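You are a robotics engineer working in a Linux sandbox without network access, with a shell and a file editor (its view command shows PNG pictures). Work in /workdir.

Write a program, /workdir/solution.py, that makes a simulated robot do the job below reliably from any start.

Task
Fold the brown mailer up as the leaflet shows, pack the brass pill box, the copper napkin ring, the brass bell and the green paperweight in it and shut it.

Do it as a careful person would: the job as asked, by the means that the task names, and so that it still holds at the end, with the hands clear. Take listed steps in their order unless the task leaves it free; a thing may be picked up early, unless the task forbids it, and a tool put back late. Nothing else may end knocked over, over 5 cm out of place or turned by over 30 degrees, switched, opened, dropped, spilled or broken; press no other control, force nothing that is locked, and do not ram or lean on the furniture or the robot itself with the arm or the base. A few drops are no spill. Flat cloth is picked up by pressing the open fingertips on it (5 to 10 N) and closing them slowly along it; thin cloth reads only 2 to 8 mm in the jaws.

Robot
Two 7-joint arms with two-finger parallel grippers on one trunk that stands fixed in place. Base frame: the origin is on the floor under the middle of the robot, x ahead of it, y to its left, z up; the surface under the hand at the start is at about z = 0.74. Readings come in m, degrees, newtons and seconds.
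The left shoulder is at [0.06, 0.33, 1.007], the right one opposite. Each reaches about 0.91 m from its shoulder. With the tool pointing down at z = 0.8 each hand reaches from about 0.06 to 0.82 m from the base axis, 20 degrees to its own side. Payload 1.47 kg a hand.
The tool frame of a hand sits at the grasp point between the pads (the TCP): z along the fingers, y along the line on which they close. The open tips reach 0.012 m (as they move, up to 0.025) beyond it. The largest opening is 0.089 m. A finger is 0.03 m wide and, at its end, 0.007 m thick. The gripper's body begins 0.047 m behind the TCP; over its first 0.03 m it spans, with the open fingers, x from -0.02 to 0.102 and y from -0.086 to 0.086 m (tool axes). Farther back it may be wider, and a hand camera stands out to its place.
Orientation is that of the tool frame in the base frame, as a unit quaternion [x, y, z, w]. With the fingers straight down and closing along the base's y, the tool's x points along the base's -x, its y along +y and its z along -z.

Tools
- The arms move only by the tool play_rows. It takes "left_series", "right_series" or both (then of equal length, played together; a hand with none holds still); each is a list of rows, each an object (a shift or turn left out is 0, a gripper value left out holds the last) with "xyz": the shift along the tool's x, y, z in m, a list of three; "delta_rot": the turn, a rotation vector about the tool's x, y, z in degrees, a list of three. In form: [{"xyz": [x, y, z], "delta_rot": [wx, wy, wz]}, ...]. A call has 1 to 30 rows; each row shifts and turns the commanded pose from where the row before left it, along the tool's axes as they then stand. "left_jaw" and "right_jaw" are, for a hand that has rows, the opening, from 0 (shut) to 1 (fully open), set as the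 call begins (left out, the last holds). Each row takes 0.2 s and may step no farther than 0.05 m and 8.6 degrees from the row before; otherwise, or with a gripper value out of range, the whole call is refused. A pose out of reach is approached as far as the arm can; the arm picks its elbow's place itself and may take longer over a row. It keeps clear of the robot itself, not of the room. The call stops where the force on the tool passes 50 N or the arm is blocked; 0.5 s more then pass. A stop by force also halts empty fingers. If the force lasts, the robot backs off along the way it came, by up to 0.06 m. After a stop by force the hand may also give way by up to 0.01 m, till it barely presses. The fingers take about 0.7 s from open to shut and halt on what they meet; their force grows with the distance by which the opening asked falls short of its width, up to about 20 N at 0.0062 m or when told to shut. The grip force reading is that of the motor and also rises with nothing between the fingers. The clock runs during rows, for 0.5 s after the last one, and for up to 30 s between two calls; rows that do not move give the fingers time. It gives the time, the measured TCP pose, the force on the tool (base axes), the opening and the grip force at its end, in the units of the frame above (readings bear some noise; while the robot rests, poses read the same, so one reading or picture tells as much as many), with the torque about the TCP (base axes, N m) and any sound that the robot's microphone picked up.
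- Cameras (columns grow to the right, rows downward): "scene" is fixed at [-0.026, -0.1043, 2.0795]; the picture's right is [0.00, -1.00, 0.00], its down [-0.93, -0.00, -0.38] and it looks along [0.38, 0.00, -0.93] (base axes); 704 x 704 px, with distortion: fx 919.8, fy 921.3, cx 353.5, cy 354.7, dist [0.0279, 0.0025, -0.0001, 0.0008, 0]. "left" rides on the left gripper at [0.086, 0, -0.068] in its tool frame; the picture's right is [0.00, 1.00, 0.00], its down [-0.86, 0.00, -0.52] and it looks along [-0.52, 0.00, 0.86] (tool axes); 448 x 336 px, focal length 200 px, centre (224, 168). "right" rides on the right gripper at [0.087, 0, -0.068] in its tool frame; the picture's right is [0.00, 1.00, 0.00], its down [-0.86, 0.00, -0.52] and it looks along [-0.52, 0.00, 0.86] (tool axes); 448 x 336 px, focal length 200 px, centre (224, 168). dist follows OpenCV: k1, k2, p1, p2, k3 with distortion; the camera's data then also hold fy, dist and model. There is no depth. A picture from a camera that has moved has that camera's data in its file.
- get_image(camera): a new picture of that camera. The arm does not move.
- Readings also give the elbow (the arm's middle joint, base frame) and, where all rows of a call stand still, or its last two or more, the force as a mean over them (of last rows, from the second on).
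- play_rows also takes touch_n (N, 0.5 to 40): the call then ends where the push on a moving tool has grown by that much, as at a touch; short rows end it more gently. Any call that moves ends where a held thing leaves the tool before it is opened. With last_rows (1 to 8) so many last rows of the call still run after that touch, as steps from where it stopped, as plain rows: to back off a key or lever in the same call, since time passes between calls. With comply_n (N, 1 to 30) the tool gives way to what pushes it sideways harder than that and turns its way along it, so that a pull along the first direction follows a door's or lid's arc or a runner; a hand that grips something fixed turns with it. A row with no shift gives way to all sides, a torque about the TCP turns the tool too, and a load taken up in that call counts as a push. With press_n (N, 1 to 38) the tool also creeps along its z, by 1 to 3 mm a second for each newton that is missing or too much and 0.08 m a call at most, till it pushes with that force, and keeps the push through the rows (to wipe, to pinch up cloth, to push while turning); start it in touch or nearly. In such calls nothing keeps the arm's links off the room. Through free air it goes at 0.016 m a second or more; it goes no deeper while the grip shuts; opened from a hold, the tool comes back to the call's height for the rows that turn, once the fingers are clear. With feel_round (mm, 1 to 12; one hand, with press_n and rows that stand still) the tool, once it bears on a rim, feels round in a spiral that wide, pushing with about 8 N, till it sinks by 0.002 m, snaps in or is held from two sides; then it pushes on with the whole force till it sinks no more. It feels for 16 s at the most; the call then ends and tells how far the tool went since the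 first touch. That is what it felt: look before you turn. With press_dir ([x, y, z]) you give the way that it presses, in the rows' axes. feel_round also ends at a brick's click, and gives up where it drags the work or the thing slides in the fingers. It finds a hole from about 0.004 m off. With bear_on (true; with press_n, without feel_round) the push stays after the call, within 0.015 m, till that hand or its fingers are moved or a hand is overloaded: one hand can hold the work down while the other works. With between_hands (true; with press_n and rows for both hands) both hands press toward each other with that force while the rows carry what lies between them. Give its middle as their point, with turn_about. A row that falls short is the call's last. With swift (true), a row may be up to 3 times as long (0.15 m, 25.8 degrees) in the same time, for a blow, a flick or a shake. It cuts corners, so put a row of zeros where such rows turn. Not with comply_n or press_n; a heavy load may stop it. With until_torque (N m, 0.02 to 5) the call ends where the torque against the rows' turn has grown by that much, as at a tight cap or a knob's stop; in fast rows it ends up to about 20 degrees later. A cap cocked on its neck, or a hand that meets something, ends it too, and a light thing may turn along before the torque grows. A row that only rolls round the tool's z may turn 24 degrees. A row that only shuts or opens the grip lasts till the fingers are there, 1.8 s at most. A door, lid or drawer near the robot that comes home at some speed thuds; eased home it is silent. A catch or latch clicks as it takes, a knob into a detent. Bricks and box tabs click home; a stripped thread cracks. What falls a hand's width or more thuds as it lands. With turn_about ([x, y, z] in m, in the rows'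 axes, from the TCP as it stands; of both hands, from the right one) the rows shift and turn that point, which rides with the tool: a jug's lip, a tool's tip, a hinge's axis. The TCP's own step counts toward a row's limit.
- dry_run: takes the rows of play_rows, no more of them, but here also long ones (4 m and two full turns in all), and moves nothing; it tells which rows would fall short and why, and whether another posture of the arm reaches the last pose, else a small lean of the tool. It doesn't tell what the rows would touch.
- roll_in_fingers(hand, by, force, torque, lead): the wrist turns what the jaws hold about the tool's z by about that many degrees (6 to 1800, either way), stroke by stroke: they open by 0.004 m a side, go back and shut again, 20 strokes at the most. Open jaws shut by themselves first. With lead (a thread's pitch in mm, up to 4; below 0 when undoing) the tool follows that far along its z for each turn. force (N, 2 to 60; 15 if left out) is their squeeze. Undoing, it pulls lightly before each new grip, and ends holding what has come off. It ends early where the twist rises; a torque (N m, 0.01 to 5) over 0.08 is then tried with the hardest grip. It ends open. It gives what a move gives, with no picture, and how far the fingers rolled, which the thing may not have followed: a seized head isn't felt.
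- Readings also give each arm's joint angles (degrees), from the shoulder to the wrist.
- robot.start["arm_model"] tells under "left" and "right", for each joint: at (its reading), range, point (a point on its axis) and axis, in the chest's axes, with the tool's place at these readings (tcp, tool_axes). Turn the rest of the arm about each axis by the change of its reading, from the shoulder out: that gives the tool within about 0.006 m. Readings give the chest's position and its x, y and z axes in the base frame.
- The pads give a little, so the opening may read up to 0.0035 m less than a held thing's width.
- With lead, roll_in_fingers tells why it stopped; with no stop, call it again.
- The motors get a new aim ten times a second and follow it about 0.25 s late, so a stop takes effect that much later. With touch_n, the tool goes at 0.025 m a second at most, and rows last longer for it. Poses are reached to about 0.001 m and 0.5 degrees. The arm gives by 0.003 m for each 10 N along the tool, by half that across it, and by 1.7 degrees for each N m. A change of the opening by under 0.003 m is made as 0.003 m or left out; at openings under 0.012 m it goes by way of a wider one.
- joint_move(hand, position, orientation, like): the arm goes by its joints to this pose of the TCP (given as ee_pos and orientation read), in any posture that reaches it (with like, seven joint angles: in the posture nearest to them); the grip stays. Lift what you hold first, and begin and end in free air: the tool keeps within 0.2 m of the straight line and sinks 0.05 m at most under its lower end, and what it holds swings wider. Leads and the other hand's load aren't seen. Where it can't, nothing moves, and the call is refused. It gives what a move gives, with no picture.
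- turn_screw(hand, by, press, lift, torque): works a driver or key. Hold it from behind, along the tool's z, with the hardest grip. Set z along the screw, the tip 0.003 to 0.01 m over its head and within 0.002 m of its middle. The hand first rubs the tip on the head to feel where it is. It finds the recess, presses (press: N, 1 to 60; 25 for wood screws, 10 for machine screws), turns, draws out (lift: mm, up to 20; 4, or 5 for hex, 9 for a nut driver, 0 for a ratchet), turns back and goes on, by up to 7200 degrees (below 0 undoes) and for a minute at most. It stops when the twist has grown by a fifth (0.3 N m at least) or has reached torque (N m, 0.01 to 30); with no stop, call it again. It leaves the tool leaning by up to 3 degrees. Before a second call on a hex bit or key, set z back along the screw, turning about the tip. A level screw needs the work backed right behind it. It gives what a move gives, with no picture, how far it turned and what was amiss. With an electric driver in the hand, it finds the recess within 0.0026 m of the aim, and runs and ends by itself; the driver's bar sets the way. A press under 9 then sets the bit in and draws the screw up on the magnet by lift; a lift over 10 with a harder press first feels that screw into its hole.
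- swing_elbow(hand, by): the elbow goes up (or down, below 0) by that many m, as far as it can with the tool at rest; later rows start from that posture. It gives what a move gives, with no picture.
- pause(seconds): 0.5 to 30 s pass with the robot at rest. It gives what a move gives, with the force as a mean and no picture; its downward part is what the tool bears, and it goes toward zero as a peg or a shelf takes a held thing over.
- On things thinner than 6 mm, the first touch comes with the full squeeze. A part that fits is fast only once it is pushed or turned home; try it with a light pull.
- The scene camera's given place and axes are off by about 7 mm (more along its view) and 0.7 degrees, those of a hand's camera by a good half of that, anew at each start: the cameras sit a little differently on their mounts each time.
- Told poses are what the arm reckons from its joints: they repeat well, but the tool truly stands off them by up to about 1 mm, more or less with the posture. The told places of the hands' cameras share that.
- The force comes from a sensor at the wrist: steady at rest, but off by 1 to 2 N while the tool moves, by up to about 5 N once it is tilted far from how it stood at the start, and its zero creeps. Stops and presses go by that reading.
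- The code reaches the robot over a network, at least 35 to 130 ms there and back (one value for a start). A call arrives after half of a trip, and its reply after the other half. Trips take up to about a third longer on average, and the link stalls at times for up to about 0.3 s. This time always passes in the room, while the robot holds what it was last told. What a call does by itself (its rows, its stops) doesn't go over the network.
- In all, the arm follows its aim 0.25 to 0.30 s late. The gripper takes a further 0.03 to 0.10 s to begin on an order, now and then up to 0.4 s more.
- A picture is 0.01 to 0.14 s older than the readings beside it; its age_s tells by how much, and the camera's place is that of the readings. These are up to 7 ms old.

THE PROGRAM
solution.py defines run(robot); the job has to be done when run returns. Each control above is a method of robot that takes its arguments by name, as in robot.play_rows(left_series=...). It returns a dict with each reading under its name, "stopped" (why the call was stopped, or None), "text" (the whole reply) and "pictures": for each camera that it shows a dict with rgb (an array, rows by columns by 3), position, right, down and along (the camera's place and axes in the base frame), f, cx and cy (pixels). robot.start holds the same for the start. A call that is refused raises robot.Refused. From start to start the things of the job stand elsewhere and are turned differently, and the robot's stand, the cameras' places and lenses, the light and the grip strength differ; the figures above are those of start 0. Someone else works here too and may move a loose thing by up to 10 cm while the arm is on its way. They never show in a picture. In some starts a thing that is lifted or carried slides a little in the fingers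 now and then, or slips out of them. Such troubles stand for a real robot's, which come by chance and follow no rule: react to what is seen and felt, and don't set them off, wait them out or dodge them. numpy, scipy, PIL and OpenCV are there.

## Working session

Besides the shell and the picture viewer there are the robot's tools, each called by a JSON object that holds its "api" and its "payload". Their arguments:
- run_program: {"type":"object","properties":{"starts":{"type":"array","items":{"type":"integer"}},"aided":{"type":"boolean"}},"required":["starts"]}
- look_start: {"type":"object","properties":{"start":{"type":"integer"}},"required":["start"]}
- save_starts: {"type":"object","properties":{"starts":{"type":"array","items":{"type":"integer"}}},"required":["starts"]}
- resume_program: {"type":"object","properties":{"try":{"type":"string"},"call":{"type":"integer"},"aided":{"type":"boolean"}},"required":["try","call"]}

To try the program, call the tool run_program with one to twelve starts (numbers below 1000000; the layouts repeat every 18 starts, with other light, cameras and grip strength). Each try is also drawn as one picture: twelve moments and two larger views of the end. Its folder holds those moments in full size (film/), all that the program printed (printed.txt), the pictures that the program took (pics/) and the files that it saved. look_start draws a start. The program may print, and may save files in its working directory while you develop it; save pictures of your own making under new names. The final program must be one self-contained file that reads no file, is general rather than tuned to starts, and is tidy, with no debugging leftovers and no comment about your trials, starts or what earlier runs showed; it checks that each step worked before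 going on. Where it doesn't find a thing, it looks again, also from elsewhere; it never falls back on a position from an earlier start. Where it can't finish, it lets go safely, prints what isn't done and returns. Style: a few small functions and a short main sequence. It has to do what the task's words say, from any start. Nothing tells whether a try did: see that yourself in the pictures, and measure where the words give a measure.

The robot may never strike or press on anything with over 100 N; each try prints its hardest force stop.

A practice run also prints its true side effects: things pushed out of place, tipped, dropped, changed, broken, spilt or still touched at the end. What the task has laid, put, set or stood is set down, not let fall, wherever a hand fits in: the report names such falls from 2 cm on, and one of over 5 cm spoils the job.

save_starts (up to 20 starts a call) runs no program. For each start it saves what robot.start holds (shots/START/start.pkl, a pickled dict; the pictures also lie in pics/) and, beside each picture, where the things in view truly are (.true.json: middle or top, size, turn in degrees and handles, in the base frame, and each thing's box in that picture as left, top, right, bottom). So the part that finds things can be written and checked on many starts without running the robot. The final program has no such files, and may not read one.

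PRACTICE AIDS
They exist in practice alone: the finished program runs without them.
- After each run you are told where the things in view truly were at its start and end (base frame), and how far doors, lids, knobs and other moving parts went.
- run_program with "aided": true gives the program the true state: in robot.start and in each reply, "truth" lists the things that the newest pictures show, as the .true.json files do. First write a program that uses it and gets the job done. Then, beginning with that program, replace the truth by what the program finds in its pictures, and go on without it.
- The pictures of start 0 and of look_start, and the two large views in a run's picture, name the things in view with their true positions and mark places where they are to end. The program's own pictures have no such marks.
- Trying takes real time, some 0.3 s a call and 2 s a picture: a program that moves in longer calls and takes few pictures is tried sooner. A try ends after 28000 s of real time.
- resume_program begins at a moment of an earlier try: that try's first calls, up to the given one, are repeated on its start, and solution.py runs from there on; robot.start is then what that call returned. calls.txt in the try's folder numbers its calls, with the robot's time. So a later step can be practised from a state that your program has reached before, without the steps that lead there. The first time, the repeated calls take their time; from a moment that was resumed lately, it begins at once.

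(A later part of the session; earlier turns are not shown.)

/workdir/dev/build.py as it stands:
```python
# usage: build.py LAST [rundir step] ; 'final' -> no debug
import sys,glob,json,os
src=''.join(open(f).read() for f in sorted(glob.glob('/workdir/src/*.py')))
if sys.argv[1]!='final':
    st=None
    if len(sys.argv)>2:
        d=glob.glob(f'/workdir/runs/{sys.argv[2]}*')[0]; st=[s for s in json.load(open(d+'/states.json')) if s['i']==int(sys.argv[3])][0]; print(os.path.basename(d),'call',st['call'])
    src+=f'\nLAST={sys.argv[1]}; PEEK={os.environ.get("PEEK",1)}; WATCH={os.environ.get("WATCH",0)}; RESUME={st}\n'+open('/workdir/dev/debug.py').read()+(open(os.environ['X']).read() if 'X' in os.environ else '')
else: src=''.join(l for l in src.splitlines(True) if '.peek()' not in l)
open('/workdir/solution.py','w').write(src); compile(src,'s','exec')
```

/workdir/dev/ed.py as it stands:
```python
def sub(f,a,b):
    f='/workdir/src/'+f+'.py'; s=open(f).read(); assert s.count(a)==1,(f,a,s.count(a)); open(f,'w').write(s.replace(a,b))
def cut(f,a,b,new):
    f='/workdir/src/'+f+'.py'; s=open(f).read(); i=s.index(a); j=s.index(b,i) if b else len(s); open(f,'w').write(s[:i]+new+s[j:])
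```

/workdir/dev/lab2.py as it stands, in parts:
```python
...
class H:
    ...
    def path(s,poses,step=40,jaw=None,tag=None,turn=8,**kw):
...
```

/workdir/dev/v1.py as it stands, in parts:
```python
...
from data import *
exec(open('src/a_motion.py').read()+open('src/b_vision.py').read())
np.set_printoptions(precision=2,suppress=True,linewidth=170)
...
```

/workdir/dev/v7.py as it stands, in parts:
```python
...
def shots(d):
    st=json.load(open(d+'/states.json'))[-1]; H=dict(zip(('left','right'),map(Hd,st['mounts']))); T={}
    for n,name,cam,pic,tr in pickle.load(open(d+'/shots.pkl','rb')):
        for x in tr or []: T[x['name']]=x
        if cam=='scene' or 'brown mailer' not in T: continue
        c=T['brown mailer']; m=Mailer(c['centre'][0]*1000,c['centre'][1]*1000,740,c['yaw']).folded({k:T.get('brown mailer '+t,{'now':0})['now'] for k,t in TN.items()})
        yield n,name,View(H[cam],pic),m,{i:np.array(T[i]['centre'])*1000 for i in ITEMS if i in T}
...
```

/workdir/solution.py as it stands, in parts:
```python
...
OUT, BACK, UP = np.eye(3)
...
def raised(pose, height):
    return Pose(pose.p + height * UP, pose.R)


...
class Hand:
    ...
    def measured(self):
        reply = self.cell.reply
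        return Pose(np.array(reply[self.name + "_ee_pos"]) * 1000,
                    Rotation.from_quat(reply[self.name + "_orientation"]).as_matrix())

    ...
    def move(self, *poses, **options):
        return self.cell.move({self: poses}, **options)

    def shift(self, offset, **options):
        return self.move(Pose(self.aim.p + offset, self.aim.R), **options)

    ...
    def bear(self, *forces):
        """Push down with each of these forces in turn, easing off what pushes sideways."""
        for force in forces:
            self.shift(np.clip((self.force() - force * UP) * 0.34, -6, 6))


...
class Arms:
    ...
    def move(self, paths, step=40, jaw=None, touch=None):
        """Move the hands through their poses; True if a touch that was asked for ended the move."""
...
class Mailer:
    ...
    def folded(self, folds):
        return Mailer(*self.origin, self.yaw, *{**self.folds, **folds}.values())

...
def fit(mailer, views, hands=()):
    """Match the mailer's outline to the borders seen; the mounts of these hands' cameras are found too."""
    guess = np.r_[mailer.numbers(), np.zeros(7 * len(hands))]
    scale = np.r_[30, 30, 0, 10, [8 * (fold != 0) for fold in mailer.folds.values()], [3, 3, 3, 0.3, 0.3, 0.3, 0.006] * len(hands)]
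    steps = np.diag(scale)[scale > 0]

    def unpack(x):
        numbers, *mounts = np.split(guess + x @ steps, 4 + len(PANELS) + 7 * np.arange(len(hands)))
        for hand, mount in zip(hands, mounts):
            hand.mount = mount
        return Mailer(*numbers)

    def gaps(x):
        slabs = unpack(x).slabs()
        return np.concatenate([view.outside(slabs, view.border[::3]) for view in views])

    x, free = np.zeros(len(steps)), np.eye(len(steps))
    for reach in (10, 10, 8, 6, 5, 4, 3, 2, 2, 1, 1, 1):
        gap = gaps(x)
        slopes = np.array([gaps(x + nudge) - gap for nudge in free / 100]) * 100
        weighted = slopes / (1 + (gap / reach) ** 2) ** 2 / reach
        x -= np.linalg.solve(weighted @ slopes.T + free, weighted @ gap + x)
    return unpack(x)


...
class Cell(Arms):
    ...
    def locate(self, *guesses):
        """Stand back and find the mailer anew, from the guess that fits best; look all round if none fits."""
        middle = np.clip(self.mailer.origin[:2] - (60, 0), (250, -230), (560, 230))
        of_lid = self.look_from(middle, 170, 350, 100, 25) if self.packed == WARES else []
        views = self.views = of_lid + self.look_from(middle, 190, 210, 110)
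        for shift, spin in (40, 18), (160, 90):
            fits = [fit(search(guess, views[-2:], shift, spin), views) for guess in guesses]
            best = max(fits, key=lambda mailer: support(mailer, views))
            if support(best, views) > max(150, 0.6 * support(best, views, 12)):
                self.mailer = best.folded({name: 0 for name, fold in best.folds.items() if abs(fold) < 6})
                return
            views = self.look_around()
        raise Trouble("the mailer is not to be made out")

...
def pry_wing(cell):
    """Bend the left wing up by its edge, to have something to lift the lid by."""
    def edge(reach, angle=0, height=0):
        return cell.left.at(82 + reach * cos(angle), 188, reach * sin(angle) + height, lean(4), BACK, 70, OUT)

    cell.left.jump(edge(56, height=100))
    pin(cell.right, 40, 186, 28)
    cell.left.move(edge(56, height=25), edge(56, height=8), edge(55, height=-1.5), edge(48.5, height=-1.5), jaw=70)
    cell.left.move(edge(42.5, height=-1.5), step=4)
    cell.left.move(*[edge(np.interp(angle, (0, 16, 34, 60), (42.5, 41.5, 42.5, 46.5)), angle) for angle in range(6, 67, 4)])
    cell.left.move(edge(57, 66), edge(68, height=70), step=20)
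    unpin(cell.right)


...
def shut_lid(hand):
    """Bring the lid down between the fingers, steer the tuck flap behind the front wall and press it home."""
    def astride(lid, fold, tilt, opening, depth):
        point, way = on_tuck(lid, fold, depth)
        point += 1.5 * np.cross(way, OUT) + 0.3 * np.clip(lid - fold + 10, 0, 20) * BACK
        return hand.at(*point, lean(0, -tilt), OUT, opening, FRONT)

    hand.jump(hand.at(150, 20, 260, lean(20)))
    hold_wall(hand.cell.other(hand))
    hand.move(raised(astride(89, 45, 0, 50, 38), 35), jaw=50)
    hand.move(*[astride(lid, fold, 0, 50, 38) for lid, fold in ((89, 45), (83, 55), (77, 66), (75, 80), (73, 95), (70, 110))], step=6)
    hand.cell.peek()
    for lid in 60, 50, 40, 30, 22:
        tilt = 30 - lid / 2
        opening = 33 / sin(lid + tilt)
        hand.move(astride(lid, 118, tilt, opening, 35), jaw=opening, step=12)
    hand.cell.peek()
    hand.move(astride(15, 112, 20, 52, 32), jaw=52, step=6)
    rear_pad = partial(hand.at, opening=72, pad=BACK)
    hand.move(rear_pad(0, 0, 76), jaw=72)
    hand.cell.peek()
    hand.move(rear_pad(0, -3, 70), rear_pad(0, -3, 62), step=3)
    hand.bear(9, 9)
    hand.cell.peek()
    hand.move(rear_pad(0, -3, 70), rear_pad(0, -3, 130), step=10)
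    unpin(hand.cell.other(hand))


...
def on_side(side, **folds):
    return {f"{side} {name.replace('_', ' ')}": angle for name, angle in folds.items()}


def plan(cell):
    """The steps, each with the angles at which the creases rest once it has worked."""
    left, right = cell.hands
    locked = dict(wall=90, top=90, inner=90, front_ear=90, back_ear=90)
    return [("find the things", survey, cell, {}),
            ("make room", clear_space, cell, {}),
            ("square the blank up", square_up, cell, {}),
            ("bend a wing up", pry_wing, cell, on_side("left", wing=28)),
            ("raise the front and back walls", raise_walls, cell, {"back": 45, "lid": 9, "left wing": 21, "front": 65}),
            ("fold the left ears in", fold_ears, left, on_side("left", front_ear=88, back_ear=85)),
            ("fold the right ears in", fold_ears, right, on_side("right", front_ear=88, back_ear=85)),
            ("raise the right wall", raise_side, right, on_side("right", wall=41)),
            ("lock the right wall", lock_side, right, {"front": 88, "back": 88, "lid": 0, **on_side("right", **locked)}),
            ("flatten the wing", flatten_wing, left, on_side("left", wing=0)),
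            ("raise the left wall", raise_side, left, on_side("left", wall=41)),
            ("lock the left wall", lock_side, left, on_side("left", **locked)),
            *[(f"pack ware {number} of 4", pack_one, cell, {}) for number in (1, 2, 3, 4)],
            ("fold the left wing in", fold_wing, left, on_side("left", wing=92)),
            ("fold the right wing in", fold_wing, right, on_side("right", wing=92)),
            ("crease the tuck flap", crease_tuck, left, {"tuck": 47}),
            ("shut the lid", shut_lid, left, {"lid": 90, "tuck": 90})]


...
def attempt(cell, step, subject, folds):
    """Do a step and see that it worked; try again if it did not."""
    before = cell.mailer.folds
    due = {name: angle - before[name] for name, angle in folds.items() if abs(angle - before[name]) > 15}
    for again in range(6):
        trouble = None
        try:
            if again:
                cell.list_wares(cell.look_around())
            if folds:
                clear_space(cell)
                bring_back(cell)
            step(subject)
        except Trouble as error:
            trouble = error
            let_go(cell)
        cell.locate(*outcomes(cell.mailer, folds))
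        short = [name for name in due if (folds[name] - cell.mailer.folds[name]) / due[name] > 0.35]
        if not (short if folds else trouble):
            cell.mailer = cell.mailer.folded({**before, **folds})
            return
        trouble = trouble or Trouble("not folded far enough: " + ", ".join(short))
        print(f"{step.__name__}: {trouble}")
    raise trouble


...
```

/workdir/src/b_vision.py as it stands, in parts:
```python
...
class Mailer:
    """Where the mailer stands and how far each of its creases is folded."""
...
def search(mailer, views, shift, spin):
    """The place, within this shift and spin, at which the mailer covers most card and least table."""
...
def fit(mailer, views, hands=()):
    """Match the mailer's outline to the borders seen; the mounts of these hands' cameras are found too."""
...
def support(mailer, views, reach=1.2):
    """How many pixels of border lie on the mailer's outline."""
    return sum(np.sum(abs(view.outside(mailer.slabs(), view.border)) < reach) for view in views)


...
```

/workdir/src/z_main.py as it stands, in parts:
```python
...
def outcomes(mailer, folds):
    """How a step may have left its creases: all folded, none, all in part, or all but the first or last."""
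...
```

View /tmp/m.png

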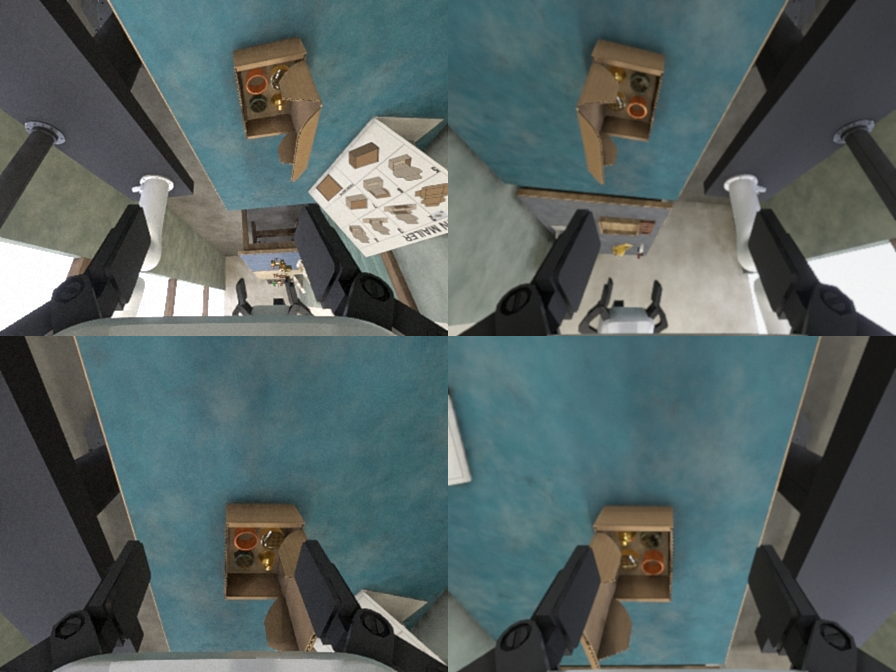

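```bash
cd /workdir && cat > dev/v10.py <<'E'
import sys; sys.path.insert(0,'dev')
from v7 import *
for d in sorted(glob.glob('runs/094_*')):
    st=json.load(open(d+'/states.json'))
    s=[x for x in st if x['i']==18][0]
    V=[(n,v,m) for n,name,v,m,T in shots(d) if name=='look_from' and n>s['call']][:4]
    views=[v for n,v,m in V]; m0=Mailer(*s['mailer'])
    out=[]
    for g in outcomes(m0,{'tuck':47}):
        f=fit(search(g,views[-2:],40,18),views)
        out.append('%d->%.0f q%d/%d lw%.0f'%(g.folds['tuck'],f.folds['tuck'],support(f,views),support(f,views,12),f.folds['left wing']))
    print(d,V[-1][2].folds['tuck'],out)
E
time python3 dev/v10.py
```

```text
runs/094_start18 43.8 ['47->24 q1823/2012 lw95', '0->0 q1690/1998 lw93', '25->23 q1825/2013 lw95']
runs/094_start19 43.9 ['47->43 q1772/1832 lw91', '0->0 q1550/1815 lw90', '25->24 q1675/1846 lw90']
runs/094_start20 43.7 ['47->45 q1982/2048 lw92', '0->0 q1760/2041 lw91', '25->27 q1901/2058 lw92']
runs/094_start21 43.9 ['47->42 q1673/1854 lw90', '0->0 q1472/1855 lw88', '25->24 q1606/1898 lw90']
runs/094_start22 44.1 ['47->44 q1795/1889 lw91', '0->0 q1599/1873 lw88', '25->44 q1796/1889 lw91']
runs/094_start28 43.8 ['47->43 q1999/2039 lw90', '0->0 q1723/2031 lw90', '25->21 q1873/2057 lw90']
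runs/094_start33 43.5 ['47->43 q2010/2068 lw94', '0->0 q1735/2076 lw92', '25->23 q1869/2091 lw93']
runs/094_start34 43.8 ['47->43 q1756/1804 lw90', '0->0 q1506/1819 lw88', '25->23 q1626/1828 lw89']
runs/094_start35 43.9 ['47->44 q1950/2035 lw90', '0->0 q1707/2028 lw89', '25->24 q1859/2057 lw90']
real	0m23.039s
user	0m22.879s
sys	0m0.256s
```

```bash
cd /workdir && sed -i 's/f=fit(search(g,views\[-2:\],40,18),views)/s0=search(g,views[-2:],40,18); f=fit(fit(s0,views).folded(g.folds),views); out.append(str(s0.numbers()[:4]-f.numbers()[:4]))/' dev/v10.py && time python3 dev/v10.py
```

```text
runs/094_start18 43.8 ['[ 7. -2.  0.  0.]', '47->42 q1879/1980 lw95', '[-2. -2.  0.  0.]', '0->0 q1690/1998 lw93', '[-3. -2.  0.  0.]', '25->22 q1829/2016 lw95']
runs/094_start19 43.9 ['[-3. -1.  0.  0.]', '47->43 q1772/1832 lw91', '[-2. -1.  0.  0.]', '0->0 q1550/1814 lw90', '[-2. -1.  0.  0.]', '25->43 q1767/1831 lw91']
runs/094_start20 43.7 ['[-2. -1.  0.  0.]', '47->45 q1982/2048 lw92', '[-1. -1.  0.  0.]', '0->0 q1760/2041 lw91', '[-2. -1.  0.  0.]', '25->26 q1906/2059 lw92']
runs/094_start21 43.9 ['[-1. -0.  0.  0.]', '47->42 q1674/1855 lw90', '[-1. -0.  0.  0.]', '0->0 q1472/1855 lw88', '[-1. -0.  0. -0.]', '25->24 q1606/1898 lw90']
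runs/094_start22 44.1 ['[-1. -1.  0.  0.]', '47->44 q1795/1889 lw91', '[-0. -1.  0.  0.]', '0->0 q1599/1873 lw88', '[-1. -1.  0.  0.]', '25->44 q1796/1889 lw91']
runs/094_start28 43.8 ['[-2. -1.  0.  0.]', '47->43 q1999/2039 lw90', '[-1. -1.  0.  0.]', '0->0 q1723/2031 lw90', '[-2. -1.  0.  0.]', '25->43 q1996/2039 lw90']
runs/094_start33 43.5 ['[-2. -1.  0.  0.]', '47->43 q2010/2068 lw94', '[-1. -1.  0.  0.]', '0->0 q1734/2076 lw92', '[-2. -1.  0.  0.]', '25->24 q1869/2092 lw93']
runs/094_start34 43.8 ['[-2. -1.  0.  0.]', '47->43 q1756/1804 lw90', '[-1. -1.  0.  0.]', '0->0 q1505/1819 lw88', '[-2. -1.  0.  0.]', '25->43 q1761/1804 lw89']
runs/094_start35 43.9 ['[-2. -1.  0.  0.]', '47->44 q1950/2035 lw90', '[-2. -1.  0.  0.]', '0->0 q1707/2028 lw89', '[-2. -1.  0.  0.]', '25->24 q1859/2057 lw90']
real	0m28.888s
user	0m28.850s
sys	0m0.177s
```

```bash
cd /workdir && for f in $(grep -l "slipped out" runs/*/log.txt); do echo "## $f"; grep -B5 "slipped out" $f | sed 's/J\[[^]]*\]//g' | cut -c1-170; done | tail -70; ls runs/094_start18
```

```text
## runs/081_start16/log.txt
  61 pick  L [-7.7 373. 14.8] F[-0.2 0.3 -0.1] op75.9/0    
  62 pick  L [-7.7 373.1 15. ] F[-0. 0.5 -0.3] op75.9/0    
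  63 pick  L [-9.1 373.7 8.7] F[-0.1 0.2 -0.1] op44.4/22    
  64 pick  L [-9.2 373.7 48.6] F[-0.2 0.4 -0.8] op44.4/22    
  65 clear_space  L [-54.3 422.3 47.5] F[-0.2 -0.3 -0.5] op37.3/1    
  TROUBLE a ware slipped out of the fingers
## runs/088_start10/log.txt
  108 pick  L [184.3 -130.9 14.1] F[-0.1 0.4 -0.2] op76.0/0    
  109 pick  L [184.5 -131. 14.2] F[-0.1 0.4 -0.1] op76.0/0    
  110 pick  L [185.8 -130.3 7.5] F[0. 0.3 -0.1] op42.5/17    
  111 pick  L [186.3 -130.9 48. ] F[0.2 0.5 -0.8] op42.5/16    
  112 clear_space  L [281.3 -192.3 47.4] F[0.5 0.4 -0.6] op36.0/0  stopped in row 4 (left hand): the held thing left the tool; the commanded p  
  TROUBLE a ware slipped out of the fingers
## runs/088_start2/log.txt
  259 pick  R [237.2 28. 54.6] F[0.1 -0.4 0.2] op76.1/0    
  261 pick  R [237.4 28.4 14.8] F[0. 0. 0.1] op76.1/0    
  262 pick  R [237.3 28.4 15.1] F[-0.3 0.1 -0.1] op76.1/0    
  263 pick  R [238.2 29.7 8.1] F[0. -0.1 0.2] op40.3/17    
  264 pick  R [238.5 29.8 47.7] F[0.3 0.2 0.2] op34.8/0  stopped in row 1 (right hand): the held thing left the tool; the commanded   
  TROUBLE a ware slipped out of the fingers
--
  475 pick  L [358.9 -91.2 15.1] F[-0.2 0.2 -0.5] op76.1/0    
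  476 pick  L [359.1 -91.3 15. ] F[-0.2 0.2 -0.3] op76.1/0    
  477 pick  L [360.1 -90.2 8.6] F[-0.2 0.4 -0.3] op44.9/26    
  478 pick  L [360. -91. 47.8] F[-0.1 0.2 -1.2] op44.9/25    
  479 carry_in  L [210.8 -33.3 42.3] F[0.4 0.2 -0.3] op35.5/0  stopped in row 7 (left hand): the held thing left the tool; the commanded p  
  TROUBLE a ware slipped out of the fingers
--
  522 pick  L [251.5 -50.3 14.6] F[0.3 0.1 -0.2] op75.6/0    
  523 pick  L [252.3 -49. 8.3] F[0.4 0.3 -0.2] op44.4/22    
  524 pick  L [252.7 -49.9 48.2] F[-0.2 -0.1 -0.3] op44.4/22    
  525 carry_in  L [200.3 -29.7 42.5] F[0.3 0.3 -1.2] op44.4/22    
  526 carry_in  L [83.4 -5.4 79. ] F[0.1 0.4 -0.4] op35.3/0  stopped in row 4 (left hand): the held thing left the tool; the commanded p  
  TROUBLE a ware slipped out of the fingers
calls.txt
film
film.png
log.txt
pics
printed.txt
shots.pkl
solution.py
states.json
```

```bash
cd /workdir && PYTHONPATH=dev python3 - <<'E'
from ed import *
sub('c_cell','''            fits = [fit(search(guess, views[-2:], shift, spin), views) for guess in guesses]
            best = max(fits, key=lambda mailer: support(mailer, views))
''','''            placed = [fit(search(guess, views[-2:], shift, spin), views).folded(guess.folds) for guess in guesses]
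            best = max((fit(mailer, views) for mailer in placed), key=lambda mailer: support(mailer, views))
''')
sub('e_pack','''    hand.move(rear_pad(0, -3, 70), rear_pad(0, -3, 62), step=3)
    hand.bear(9, 9)
''','''    level = rear_pad(0, -3, 59.5)
    hand.move(raised(level, 10), level, step=3)
    hand.shift((level.p - hand.measured().p) * UP)
''')
sub('e_pack','hand.move(rear_pad(0, -3, 70), rear_pad(0, -3, 130), step=10)','hand.move(raised(level, 10), raised(level, 70), step=10)')
sub('e_pack','''    hand.move(*[astride(lid, fold, 0, 50, 38) for lid, fold in ((89, 45), (83, 55), (77, 66), (75, 80), (73, 95), (70, 110))], step=6)
''','''    curl = (89, 45), (83, 55), (77, 66), (75, 80), (73, 95), (70, 110)
    hand.move(*[astride(lid, fold, 0, 50, 38) for lid, fold in curl], step=6)
''')
sub('z_main','''        short = [name for name in due if (folds[name] - cell.mailer.folds[name]) / due[name] > 0.35]
''','''        missing = {name: (folds[name] - cell.mailer.folds[name]) / due[name] for name in due}
        short = [name for name in due if missing[name] > (0.07 if name == "lid" else 0.35)]
''')
sub('b_vision','''    scale = np.r_[30, 30, 0, 10, [8 * (fold != 0) for fold in mailer.folds.values()], [3, 3, 3, 0.3, 0.3, 0.3, 0.006] * len(hands)]
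''','''    scale = np.r_[30, 30, 0, 10, [8 * (fold != 0) for fold in mailer.folds.values()],
                  [3, 3, 3, 0.3, 0.3, 0.3, 0.006] * len(hands)]
''')
sub('d_fold','''    cell.left.move(*[edge(np.interp(angle, (0, 16, 34, 60), (42.5, 41.5, 42.5, 46.5)), angle) for angle in range(6, 67, 4)])
''','''    cell.left.move(*[edge(np.interp(angle, (0, 16, 34, 60), (42.5, 41.5, 42.5, 46.5)), angle)
                     for angle in range(6, 67, 4)])
''')
sub('z_main','''            ("lock the right wall", lock_side, right, {"front": 88, "back": 88, "lid": 0, **on_side("right", **locked)}),
''','''            ("lock the right wall", lock_side, right, dict(front=88, back=88, lid=0, **on_side("right", **locked))),
''')
E
python3 dev/build.py final; awk 'length>120' solution.py; python3 dev/build.py 19 094_start33 18
```

```text
    sweep = (128, 105, 10), (125, 55, 14), (112, 30, 26), (95, 25, 30), (70, 27, 30), (58, 30, 30), (54, 39, 26), (47, 45, 20)
094_start33 call 530
```

```bash
cd /workdir && PYTHONPATH=dev python3 - <<'E'
from ed import *
sub('d_fold','''    sweep = (128, 105, 10), (125, 55, 14), (112, 30, 26), (95, 25, 30), (70, 27, 30), (58, 30, 30), (54, 39, 26), (47, 45, 20)
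''','''    sweep = [(128, 105, 10), (125, 55, 14), (112, 30, 26), (95, 25, 30),
             (70, 27, 30), (58, 30, 30), (54, 39, 26), (47, 45, 20)]
''')
E
python3 dev/build.py 19 094_start33 18
```

```text
094_start33 call 530
```

{"api": "resume_program", "payload": {"try": "094_start33", "call": 530, "aided": true}}

```text
start 33: the program ran to its end; ended at 928 s after 62 calls; force stops 0; side effects: none; picture: runs/095_start33/film.png
truly, at the start (base frame, m): brown mailer middle [0.62, 0.057, 0.741], turned 135.0 degrees; brass pill box middle [0.683, 0.246, 0.751], turned -56.0 degrees; brown mailer inside top [0.617, 0.054, 0.743], turned 135.0 degrees; copper napkin ring middle [0.443, 0.297, 0.753], turned -7.0 degrees; brass bell middle [0.672, -0.246, 0.756], turned 26.0 degrees; green paperweight middle [0.522, -0.268, 0.749], turned -24.0 degrees; brown mailer tuck flap middle [0.439, -0.126, 0.741], turned to -0.0 degrees (shut 90.0, open 0.0); brown mailer lid middle [0.497, -0.067, 0.741], turned to -0.0 degrees (shut 90.0, open 0.0); brown mailer left lid wing middle [0.57, -0.141, 0.741], turned to 0.0 degrees (shut 90.0, open 0.0); brown mailer right lid wing middle [0.423, 0.005, 0.741], turned to 0.0 degrees (shut 90.0, open 0.0); brown mailer back wall middle [0.558, -0.006, 0.741], turned to -0.0 degrees (shut 90.0, open 0.0); brown mailer left back ear middle [0.642, -0.086, 0.741], turned to 0.0 degrees (shut 90.0, open 0.0); brown mailer right back ear middle [0.476, 0.077, 0.741], turned to 0.0 degrees (shut 90.0, open 0.0); brown mailer right inner wall middle [0.487, 0.188, 0.741], turned to 0.0 degrees (shut 90.0, open 0.0); brown mailer right wall top middle [0.51, 0.166, 0.741], turned to 0.0 degrees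 (shut 90.0, open 0.0); brown mailer right outer wall middle [0.533, 0.143, 0.741], turned to -0.0 degrees (shut 90.0, open 0.0)
truly, at the end (base frame, m): brown mailer middle [0.511, -0.005, 0.741], turned -89.0 degrees; brown mailer left wall top middle [0.51, 0.085, 0.8], turned to 88.8 degrees (shut 90.0, open 0.0); brown mailer right wall top middle [0.512, -0.095, 0.8], turned to 88.1 degrees (shut 90.0, open 0.0); brown mailer left outer wall middle [0.51, 0.089, 0.771], turned to 89.5 degrees (shut 90.0, open 0.0); brown mailer left lid wing middle [0.51, 0.077, 0.776], turned to 90.9 degrees (shut 90.0, open 0.0); brown mailer right outer wall middle [0.512, -0.098, 0.771], turned to 89.5 degrees (shut 90.0, open 0.0); brown mailer right lid wing middle [0.512, -0.087, 0.776], turned to 90.7 degrees (shut 90.0, open 0.0); brown mailer left inner wall middle [0.51, 0.082, 0.771], turned to 90.5 degrees (shut 90.0, open 0.0); brown mailer right inner wall middle [0.512, -0.091, 0.771], turned to 91.2 degrees (shut 90.0, open 0.0); brown mailer lid middle [0.511, -0.005, 0.797], turned to 91.0 degrees (shut 90.0, open 0.0); brown mailer front wall middle [0.451, -0.006, 0.77], turned to 89.1 degrees (shut 90.0, open 0.0); brown mailer tuck flap middle [0.454, -0.006, 0.769], turned to 88.6 degrees (shut 90.0, open 0.0); brown mailer back wall middle [0.569, -0.004, 0.771], turned to 91.3 degrees (shut 90.0, open 0.0); leaflet middle [0.859, -0.322, 0.873], turned -95.0 degrees
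truly, parts that move: brown mailer tuck flap turns from 90 (shut) to 0 (open) degrees: -0 at the start, -0.5 to 115.8 on the way, 88.6 at the end; brown mailer lid turns from 90 (shut) to 0 (open) degrees: -0 at the start, -1.4 to 91 on the way, 91 at the end; brown mailer left lid wing turns from 90 (shut) to 0 (open) degrees: 0 at the start, -4 to 172 on the way, 90.9 at the end; brown mailer right lid wing turns from 90 (shut) to 0 (open) degrees: 0 at the start, -5.9 to 172 on the way, 90.7 at the end; brown mailer back wall turns from 90 (shut) to 0 (open) degrees: -0 at the start, -0 to 91.3 on the way, 91.3 at the end; brown mailer left back ear turns from 90 (shut) to 0 (open) degrees: 0 at the start, 0 to 166 on the way, 89.5 at the end; brown mailer right back ear turns from 90 (shut) to 0 (open) degrees: 0 at the start, 0 to 166.9 on the way, 89.5 at the end; brown mailer right inner wall turns from 90 (shut) to 0 (open) degrees: 0 at the start, 0 to 110.7 on the way, 91.2 at the end
ok up to 19 t 927.2
```

```bash
cd /workdir && dev/LL 19 | tail -12 | sed 's/J\[[^]]*\]//g' | cut -c1-150
```

```text
  566 shut_lid  L [-0.2 -24.1 76.4] F[-0.1 -3.3 2.4] op50.8/2  | R [101.1 0.3 56.1] F[0.8 -1.8 12.6] op60.8/3    
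  PEEK [513.6  -5.9 740. ] -89.6 err [-0.1  0.6] -0.6 tilt 0 fw=89 bw=91 l=67 tf=114 lfe=90 llw=91 low=90 lwt=89 liw=90 rfe=90 rlw=91 row=90 rwt=88 ri
  570 shut_lid  L [-0.7 -26.4 68.8] F[0.7 -2.1 4.5] op51.6/4  | R [101.1 0.4 56.1] F[0.8 -2. 12.8] op60.8/3    
  571 shut_lid  L [0.3 -33.5 77.4] F[0.6 1. 1. ] op72.8/1  stopped in row 3 (right hand): the held thing left the tool; the commanded   
  572 shut_lid  L [0.2 -34.3 77.5] F[1.3 0.5 3.6] op72.8/1    
  PEEK [513.6  -5.9 740. ] -89.6 err [0.9 2.6] -0.6 tilt 0 fw=88 bw=91 l=71 tf=102 lfe=90 llw=91 low=90 lwt=89 liw=90 rfe=90 rlw=91 row=90 rwt=88 riw=
  576 shut_lid  L [0.4 -37.8 61.6] F[1.8 0.1 4.5] op72.8/1    
  577 shut_lid  L [0.4 -38.3 58.7] F[0.9 1.1 3.4] op72.8/1    
  PEEK [513.6  -5.9 740. ] -89.6 err [0.9 2.6] -0.6 tilt 0 fw=89 bw=91 l=91 tf=89 lfe=90 llw=91 low=90 lwt=89 liw=90 rlw=91 row=90 rwt=88 riw=91
  581 shut_lid  L [0.4 -38.9 129.5] F[0.1 -0.1 0. ] op72.4/0    
  582 unpin  R [101.6 2.4 152.7] F[0.7 0.2 0.3] op60.0/0    
  SEE [510.6  -5.1 740. ] -89.4 err [ 0.1 -0.4] -0.4 tilt 0 q1694/1696 fw=90/89 bw=92/91 l=90/91 tf=90/89 lfe=90/ lbe=90/ llw=92/91 low=90/90 lwt=89/8
```

```bash
cd /workdir && PYTHONPATH=dev python3 - <<'E'
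from ed import *
sub('e_pack','rear_pad(0, -3, 59.5)','rear_pad(0, -3, 60)')
E
python3 dev/build.py final; grep -c peek solution.py
```

```text
0
```

{"api": "run_program", "payload": {"starts": [36,37,38,39,40,41,42,43,44,45,46,47]}}

```text
start 36: the program ran to its end; ended at 801 s after 512 calls; force stops 0; side effects: none; picture: runs/096_start36/film.png
truly, at the start (base frame, m): brown mailer middle [0.401, -0.052, 0.741], turned -106.0 degrees; brass pill box middle [0.395, 0.271, 0.751], turned 98.0 degrees; brown mailer inside top [0.405, -0.053, 0.743], turned -106.0 degrees; copper napkin ring middle [0.628, 0.167, 0.753], turned 48.0 degrees; brass bell middle [0.435, -0.343, 0.756], turned -148.0 degrees; green paperweight middle [0.519, -0.374, 0.749], turned -49.0 degrees; brown mailer left wall top middle [0.442, 0.098, 0.741], turned to 0.0 degrees (shut 90.0, open 0.0); brown mailer left inner wall middle [0.451, 0.128, 0.741], turned to 0.0 degrees (shut 90.0, open 0.0); brown mailer left outer wall middle [0.434, 0.066, 0.741], turned to -0.0 degrees (shut 90.0, open 0.0); brown mailer left back ear middle [0.515, 0.037, 0.741], turned to 0.0 degrees (shut 90.0, open 0.0); brown mailer left front ear middle [0.348, 0.083, 0.741], turned to -0.0 degrees (shut 90.0, open 0.0); brown mailer right lid wing middle [0.542, -0.198, 0.741], turned to 0.0 degrees (shut 90.0, open 0.0); brown mailer left lid wing middle [0.598, 0.001, 0.741], turned to 0.0 degrees (shut 90.0, open 0.0); brown mailer right back ear middle [0.453, -0.187, 0.741], turned to 0.0 degrees (shut 90.0, open 0.0); brown mailer back wall middle [0.486, -0.075, 0.741], turned to -0.0 degrees (shut 90.0, open 0.0); brown mailer front wall middle [0.316, -0.028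, 0.741], turned to 0.0 degrees (shut 90.0, open 0.0)
truly, at the end (base frame, m): brown mailer right wall top middle [0.517, -0.102, 0.8], turned to 89.5 degrees (shut 90.0, open 0.0); brown mailer left wall top middle [0.518, 0.079, 0.8], turned to 89.9 degrees (shut 90.0, open 0.0); brown mailer right lid wing middle [0.517, -0.094, 0.777], turned to 88.9 degrees (shut 90.0, open 0.0); brown mailer left lid wing middle [0.518, 0.071, 0.777], turned to 88.9 degrees (shut 90.0, open 0.0); brown mailer right outer wall middle [0.517, -0.105, 0.771], turned to 89.5 degrees (shut 90.0, open 0.0); brown mailer left outer wall middle [0.518, 0.082, 0.771], turned to 89.5 degrees (shut 90.0, open 0.0); brown mailer right inner wall middle [0.517, -0.098, 0.771], turned to 89.8 degrees (shut 90.0, open 0.0); brown mailer left inner wall middle [0.518, 0.075, 0.771], turned to 89.3 degrees (shut 90.0, open 0.0); brown mailer lid middle [0.518, -0.012, 0.799], turned to 89.6 degrees (shut 90.0, open 0.0); brown mailer tuck flap middle [0.461, -0.011, 0.772], turned to 90.0 degrees (shut 90.0, open 0.0); brown mailer front wall middle [0.458, -0.011, 0.77], turned to 89.1 degrees (shut 90.0, open 0.0); brown mailer back wall middle [0.576, -0.012, 0.771], turned to 91.3 degrees (shut 90.0, open 0.0); leaflet middle [0.807, -0.374, 0.873], turned -106.0 degrees
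truly, parts that move: brown mailer left wall top turns from 90 (shut) to 0 (open) degrees: 0 at the start, 0 to 99.3 on the way, 89.9 at the end; brown mailer left inner wall turns from 90 (shut) to 0 (open) degrees: 0 at the start, 0 to 100.1 on the way, 89.3 at the end; brown mailer left outer wall turns from 90 (shut) to 0 (open) degrees: -0 at the start, -0 to 90.4 on the way, 89.5 at the end; brown mailer left back ear turns from 90 (shut) to 0 (open) degrees: 0 at the start, 0 to 168.3 on the way, 89.5 at the end; brown mailer left front ear turns from 90 (shut) to 0 (open) degrees: -0 at the start, -0 to 172 on the way, 89.5 at the end; brown mailer right lid wing turns from 90 (shut) to 0 (open) degrees: 0 at the start, 0 to 172 on the way, 88.9 at the end; brown mailer left lid wing turns from 90 (shut) to 0 (open) degrees: 0 at the start, -4 to 172 on the way, 88.9 at the end; brown mailer right back ear turns from 90 (shut) to 0 (open) degrees: 0 at the start, 0 to 166.6 on the way, 89.5 at the end
The mailer is folded, packed and shut.

start 37: the program ran to its end; ended at 944 s after 596 calls; force stops 0; side effects: none; picture: runs/096_start37/film.png
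truly, at the start (base frame, m): brown mailer middle [0.448, -0.049, 0.741], turned -95.0 degrees; brass pill box middle [0.457, 0.248, 0.751], turned 2.0 degrees; brown mailer inside top [0.452, -0.05, 0.743], turned -95.0 degrees; copper napkin ring middle [0.759, 0.166, 0.753], turned -126.0 degrees; brass bell middle [0.567, -0.299, 0.756], turned -64.0 degrees; green paperweight middle [0.57, -0.21, 0.749], turned 159.0 degrees; brown mailer right inner wall middle [0.433, -0.235, 0.741], turned to 0.0 degrees (shut 90.0, open 0.0); brown mailer right back ear middle [0.525, -0.172, 0.741], turned to 0.0 degrees (shut 90.0, open 0.0); brown mailer right lid wing middle [0.615, -0.167, 0.741], turned to 0.0 degrees (shut 90.0, open 0.0); brown mailer right wall top middle [0.435, -0.204, 0.741], turned to 0.0 degrees (shut 90.0, open 0.0); leaflet middle [0.813, -0.21, 0.873], turned -96.0 degrees; brown mailer right outer wall middle [0.438, -0.171, 0.741], turned to -0.0 degrees (shut 90.0, open 0.0); brown mailer left front ear middle [0.371, 0.074, 0.741], turned to -0.0 degrees (shut 90.0, open 0.0); brown mailer left wall top middle [0.461, 0.105, 0.741], turned to 0.0 degrees (shut 90.0, open 0.0); brown mailer left outer wall middle [0.458, 0.073, 0.741], turned to -0.0 degrees (shut 90.0, open 0.0); brown mailer left inner wall middle [0.464, 0.137, 0.741], turned to 0.0 degrees (shut 90.0, open 0.0)
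truly, at the end (base frame, m): brown mailer middle [0.505, 0.001, 0.741], turned -90.0 degrees; brown mailer left wall top middle [0.505, 0.091, 0.8], turned to 90.3 degrees (shut 90.0, open 0.0); brown mailer right wall top middle [0.505, -0.089, 0.8], turned to 88.7 degrees (shut 90.0, open 0.0); brown mailer left lid wing middle [0.505, 0.083, 0.777], turned to 90.5 degrees (shut 90.0, open 0.0); brown mailer right lid wing middle [0.504, -0.081, 0.777], turned to 88.9 degrees (shut 90.0, open 0.0); brown mailer left outer wall middle [0.505, 0.095, 0.771], turned to 89.5 degrees (shut 90.0, open 0.0); brown mailer right outer wall middle [0.505, -0.092, 0.771], turned to 89.5 degrees (shut 90.0, open 0.0); brown mailer left inner wall middle [0.505, 0.088, 0.771], turned to 89.0 degrees (shut 90.0, open 0.0); brown mailer right inner wall middle [0.505, -0.085, 0.771], turned to 90.5 degrees (shut 90.0, open 0.0); brown mailer lid middle [0.505, 0.001, 0.799], turned to 89.4 degrees (shut 90.0, open 0.0); brown mailer tuck flap middle [0.448, 0.002, 0.773], turned to 90.2 degrees (shut 90.0, open 0.0); brown mailer front wall middle [0.446, 0.002, 0.77], turned to 89.1 degrees (shut 90.0, open 0.0); brown mailer back wall middle [0.563, 0.001, 0.771], turned to 91.3 degrees (shut 90.0, open 0.0); leaflet middle [0.813, -0.21, 0.873], turned -96.0 degrees
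truly, parts that move: brown mailer right inner wall turns from 90 (shut) to 0 (open) degrees: 0 at the start, 0 to 110.1 on the way, 90.5 at the end; brown mailer right back ear turns from 90 (shut) to 0 (open) degrees: 0 at the start, 0 to 166.6 on the way, 89.5 at the end; brown mailer right lid wing turns from 90 (shut) to 0 (open) degrees: 0 at the start, -2.3 to 172 on the way, 88.9 at the end; brown mailer right wall top turns from 90 (shut) to 0 (open) degrees: 0 at the start, -0.2 to 99.9 on the way, 88.7 at the end; brown mailer right outer wall turns from 90 (shut) to 0 (open) degrees: -0 at the start, -2.5 to 90.4 on the way, 89.5 at the end; brown mailer left front ear turns from 90 (shut) to 0 (open) degrees: -0 at the start, -0.4 to 172 on the way, 89.5 at the end; brown mailer left wall top turns from 90 (shut) to 0 (open) degrees: 0 at the start, 0 to 99.4 on the way, 90.3 at the end; brown mailer left outer wall turns from 90 (shut) to 0 (open) degrees: -0 at the start, -0 to 90.4 on the way, 89.5 at the end
pack_one: a ware slipped out of the fingers
The mailer is folded, packed and shut.

start 38: the program ran to its end; ended at 925 s after 670 calls; force stops 0; side effects: none; picture: runs/096_start38/film.png
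truly, at the start (base frame, m): brown mailer middle [0.549, 0.028, 0.741], turned -124.0 degrees; brass pill box middle [0.446, 0.253, 0.751], turned -11.0 degrees; brown mailer inside top [0.552, 0.025, 0.743], turned -124.0 degrees; copper napkin ring middle [0.533, 0.357, 0.753], turned -166.0 degrees; brass bell middle [0.539, -0.308, 0.756], turned -121.0 degrees; green paperweight middle [0.603, -0.199, 0.749], turned 170.0 degrees; brown mailer right inner wall middle [0.446, -0.128, 0.741], turned to 0.0 degrees (shut 90.0, open 0.0); brown mailer right wall top middle [0.463, -0.101, 0.741], turned to 0.0 degrees (shut 90.0, open 0.0); brown mailer left front ear middle [0.541, 0.172, 0.741], turned to -0.0 degrees (shut 90.0, open 0.0); brown mailer right outer wall middle [0.481, -0.075, 0.741], turned to -0.0 degrees (shut 90.0, open 0.0); brown mailer front wall middle [0.476, 0.076, 0.741], turned to 0.0 degrees (shut 90.0, open 0.0); brown mailer right front ear middle [0.413, -0.021, 0.741], turned to -0.0 degrees (shut 90.0, open 0.0); brown mailer right back ear middle [0.557, -0.117, 0.741], turned to 0.0 degrees (shut 90.0, open 0.0); brown mailer left outer wall middle [0.617, 0.13, 0.741], turned to -0.0 degrees (shut 90.0, open 0.0); brown mailer left wall top middle [0.635, 0.157, 0.741], turned to 0.0 degrees (shut 90.0, open 0.0); brown mailer right lid wing middle [0.638, -0.156, 0.741], turned to 0.0 degrees (shut 90.0, open 0.0)
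truly, at the end (base frame, m): brown mailer middle [0.508, -0.008, 0.741], turned -89.0 degrees; brass pill box middle [0.534, 0.023, 0.754], turned -45.0 degrees; brown mailer inside top [0.512, -0.008, 0.743], turned -89.0 degrees; copper napkin ring middle [0.533, 0.357, 0.753], turned -166.0 degrees; brass bell middle [0.526, -0.353, 0.756], turned -126.0 degrees; green paperweight middle [0.626, -0.352, 0.749], turned 155.0 degrees; brown mailer left lid wing middle [0.568, 0.096, 0.858], turned to -3.9 degrees (shut 90.0, open 0.0); brown mailer right lid wing middle [0.57, -0.111, 0.858], turned to -0.6 degrees (shut 90.0, open 0.0); brown mailer tuck flap middle [0.568, -0.008, 0.94], turned to 1.2 degrees (shut 90.0, open 0.0); brown mailer left wall top middle [0.507, 0.082, 0.8], turned to 88.1 degrees (shut 90.0, open 0.0); brown mailer right wall top middle [0.51, -0.099, 0.8], turned to 86.2 degrees (shut 90.0, open 0.0); brown mailer lid middle [0.568, -0.008, 0.857], turned to 0.4 degrees (shut 90.0, open 0.0); brown mailer right front ear middle [0.477, -0.099, 0.77], turned to 89.5 degrees (shut 90.0, open 0.0); brown mailer left outer wall middle [0.507, 0.085, 0.771], turned to 89.5 degrees (shut 90.0, open 0.0); brown mailer right outer wall middle [0.51, -0.102, 0.771], turned to 89.5 degrees (shut 90.0, open 0.0); brown mailer left inner wall middle [0.507, 0.078, 0.771], turned to 91.2 degrees (shut 90.0, open 0.0)
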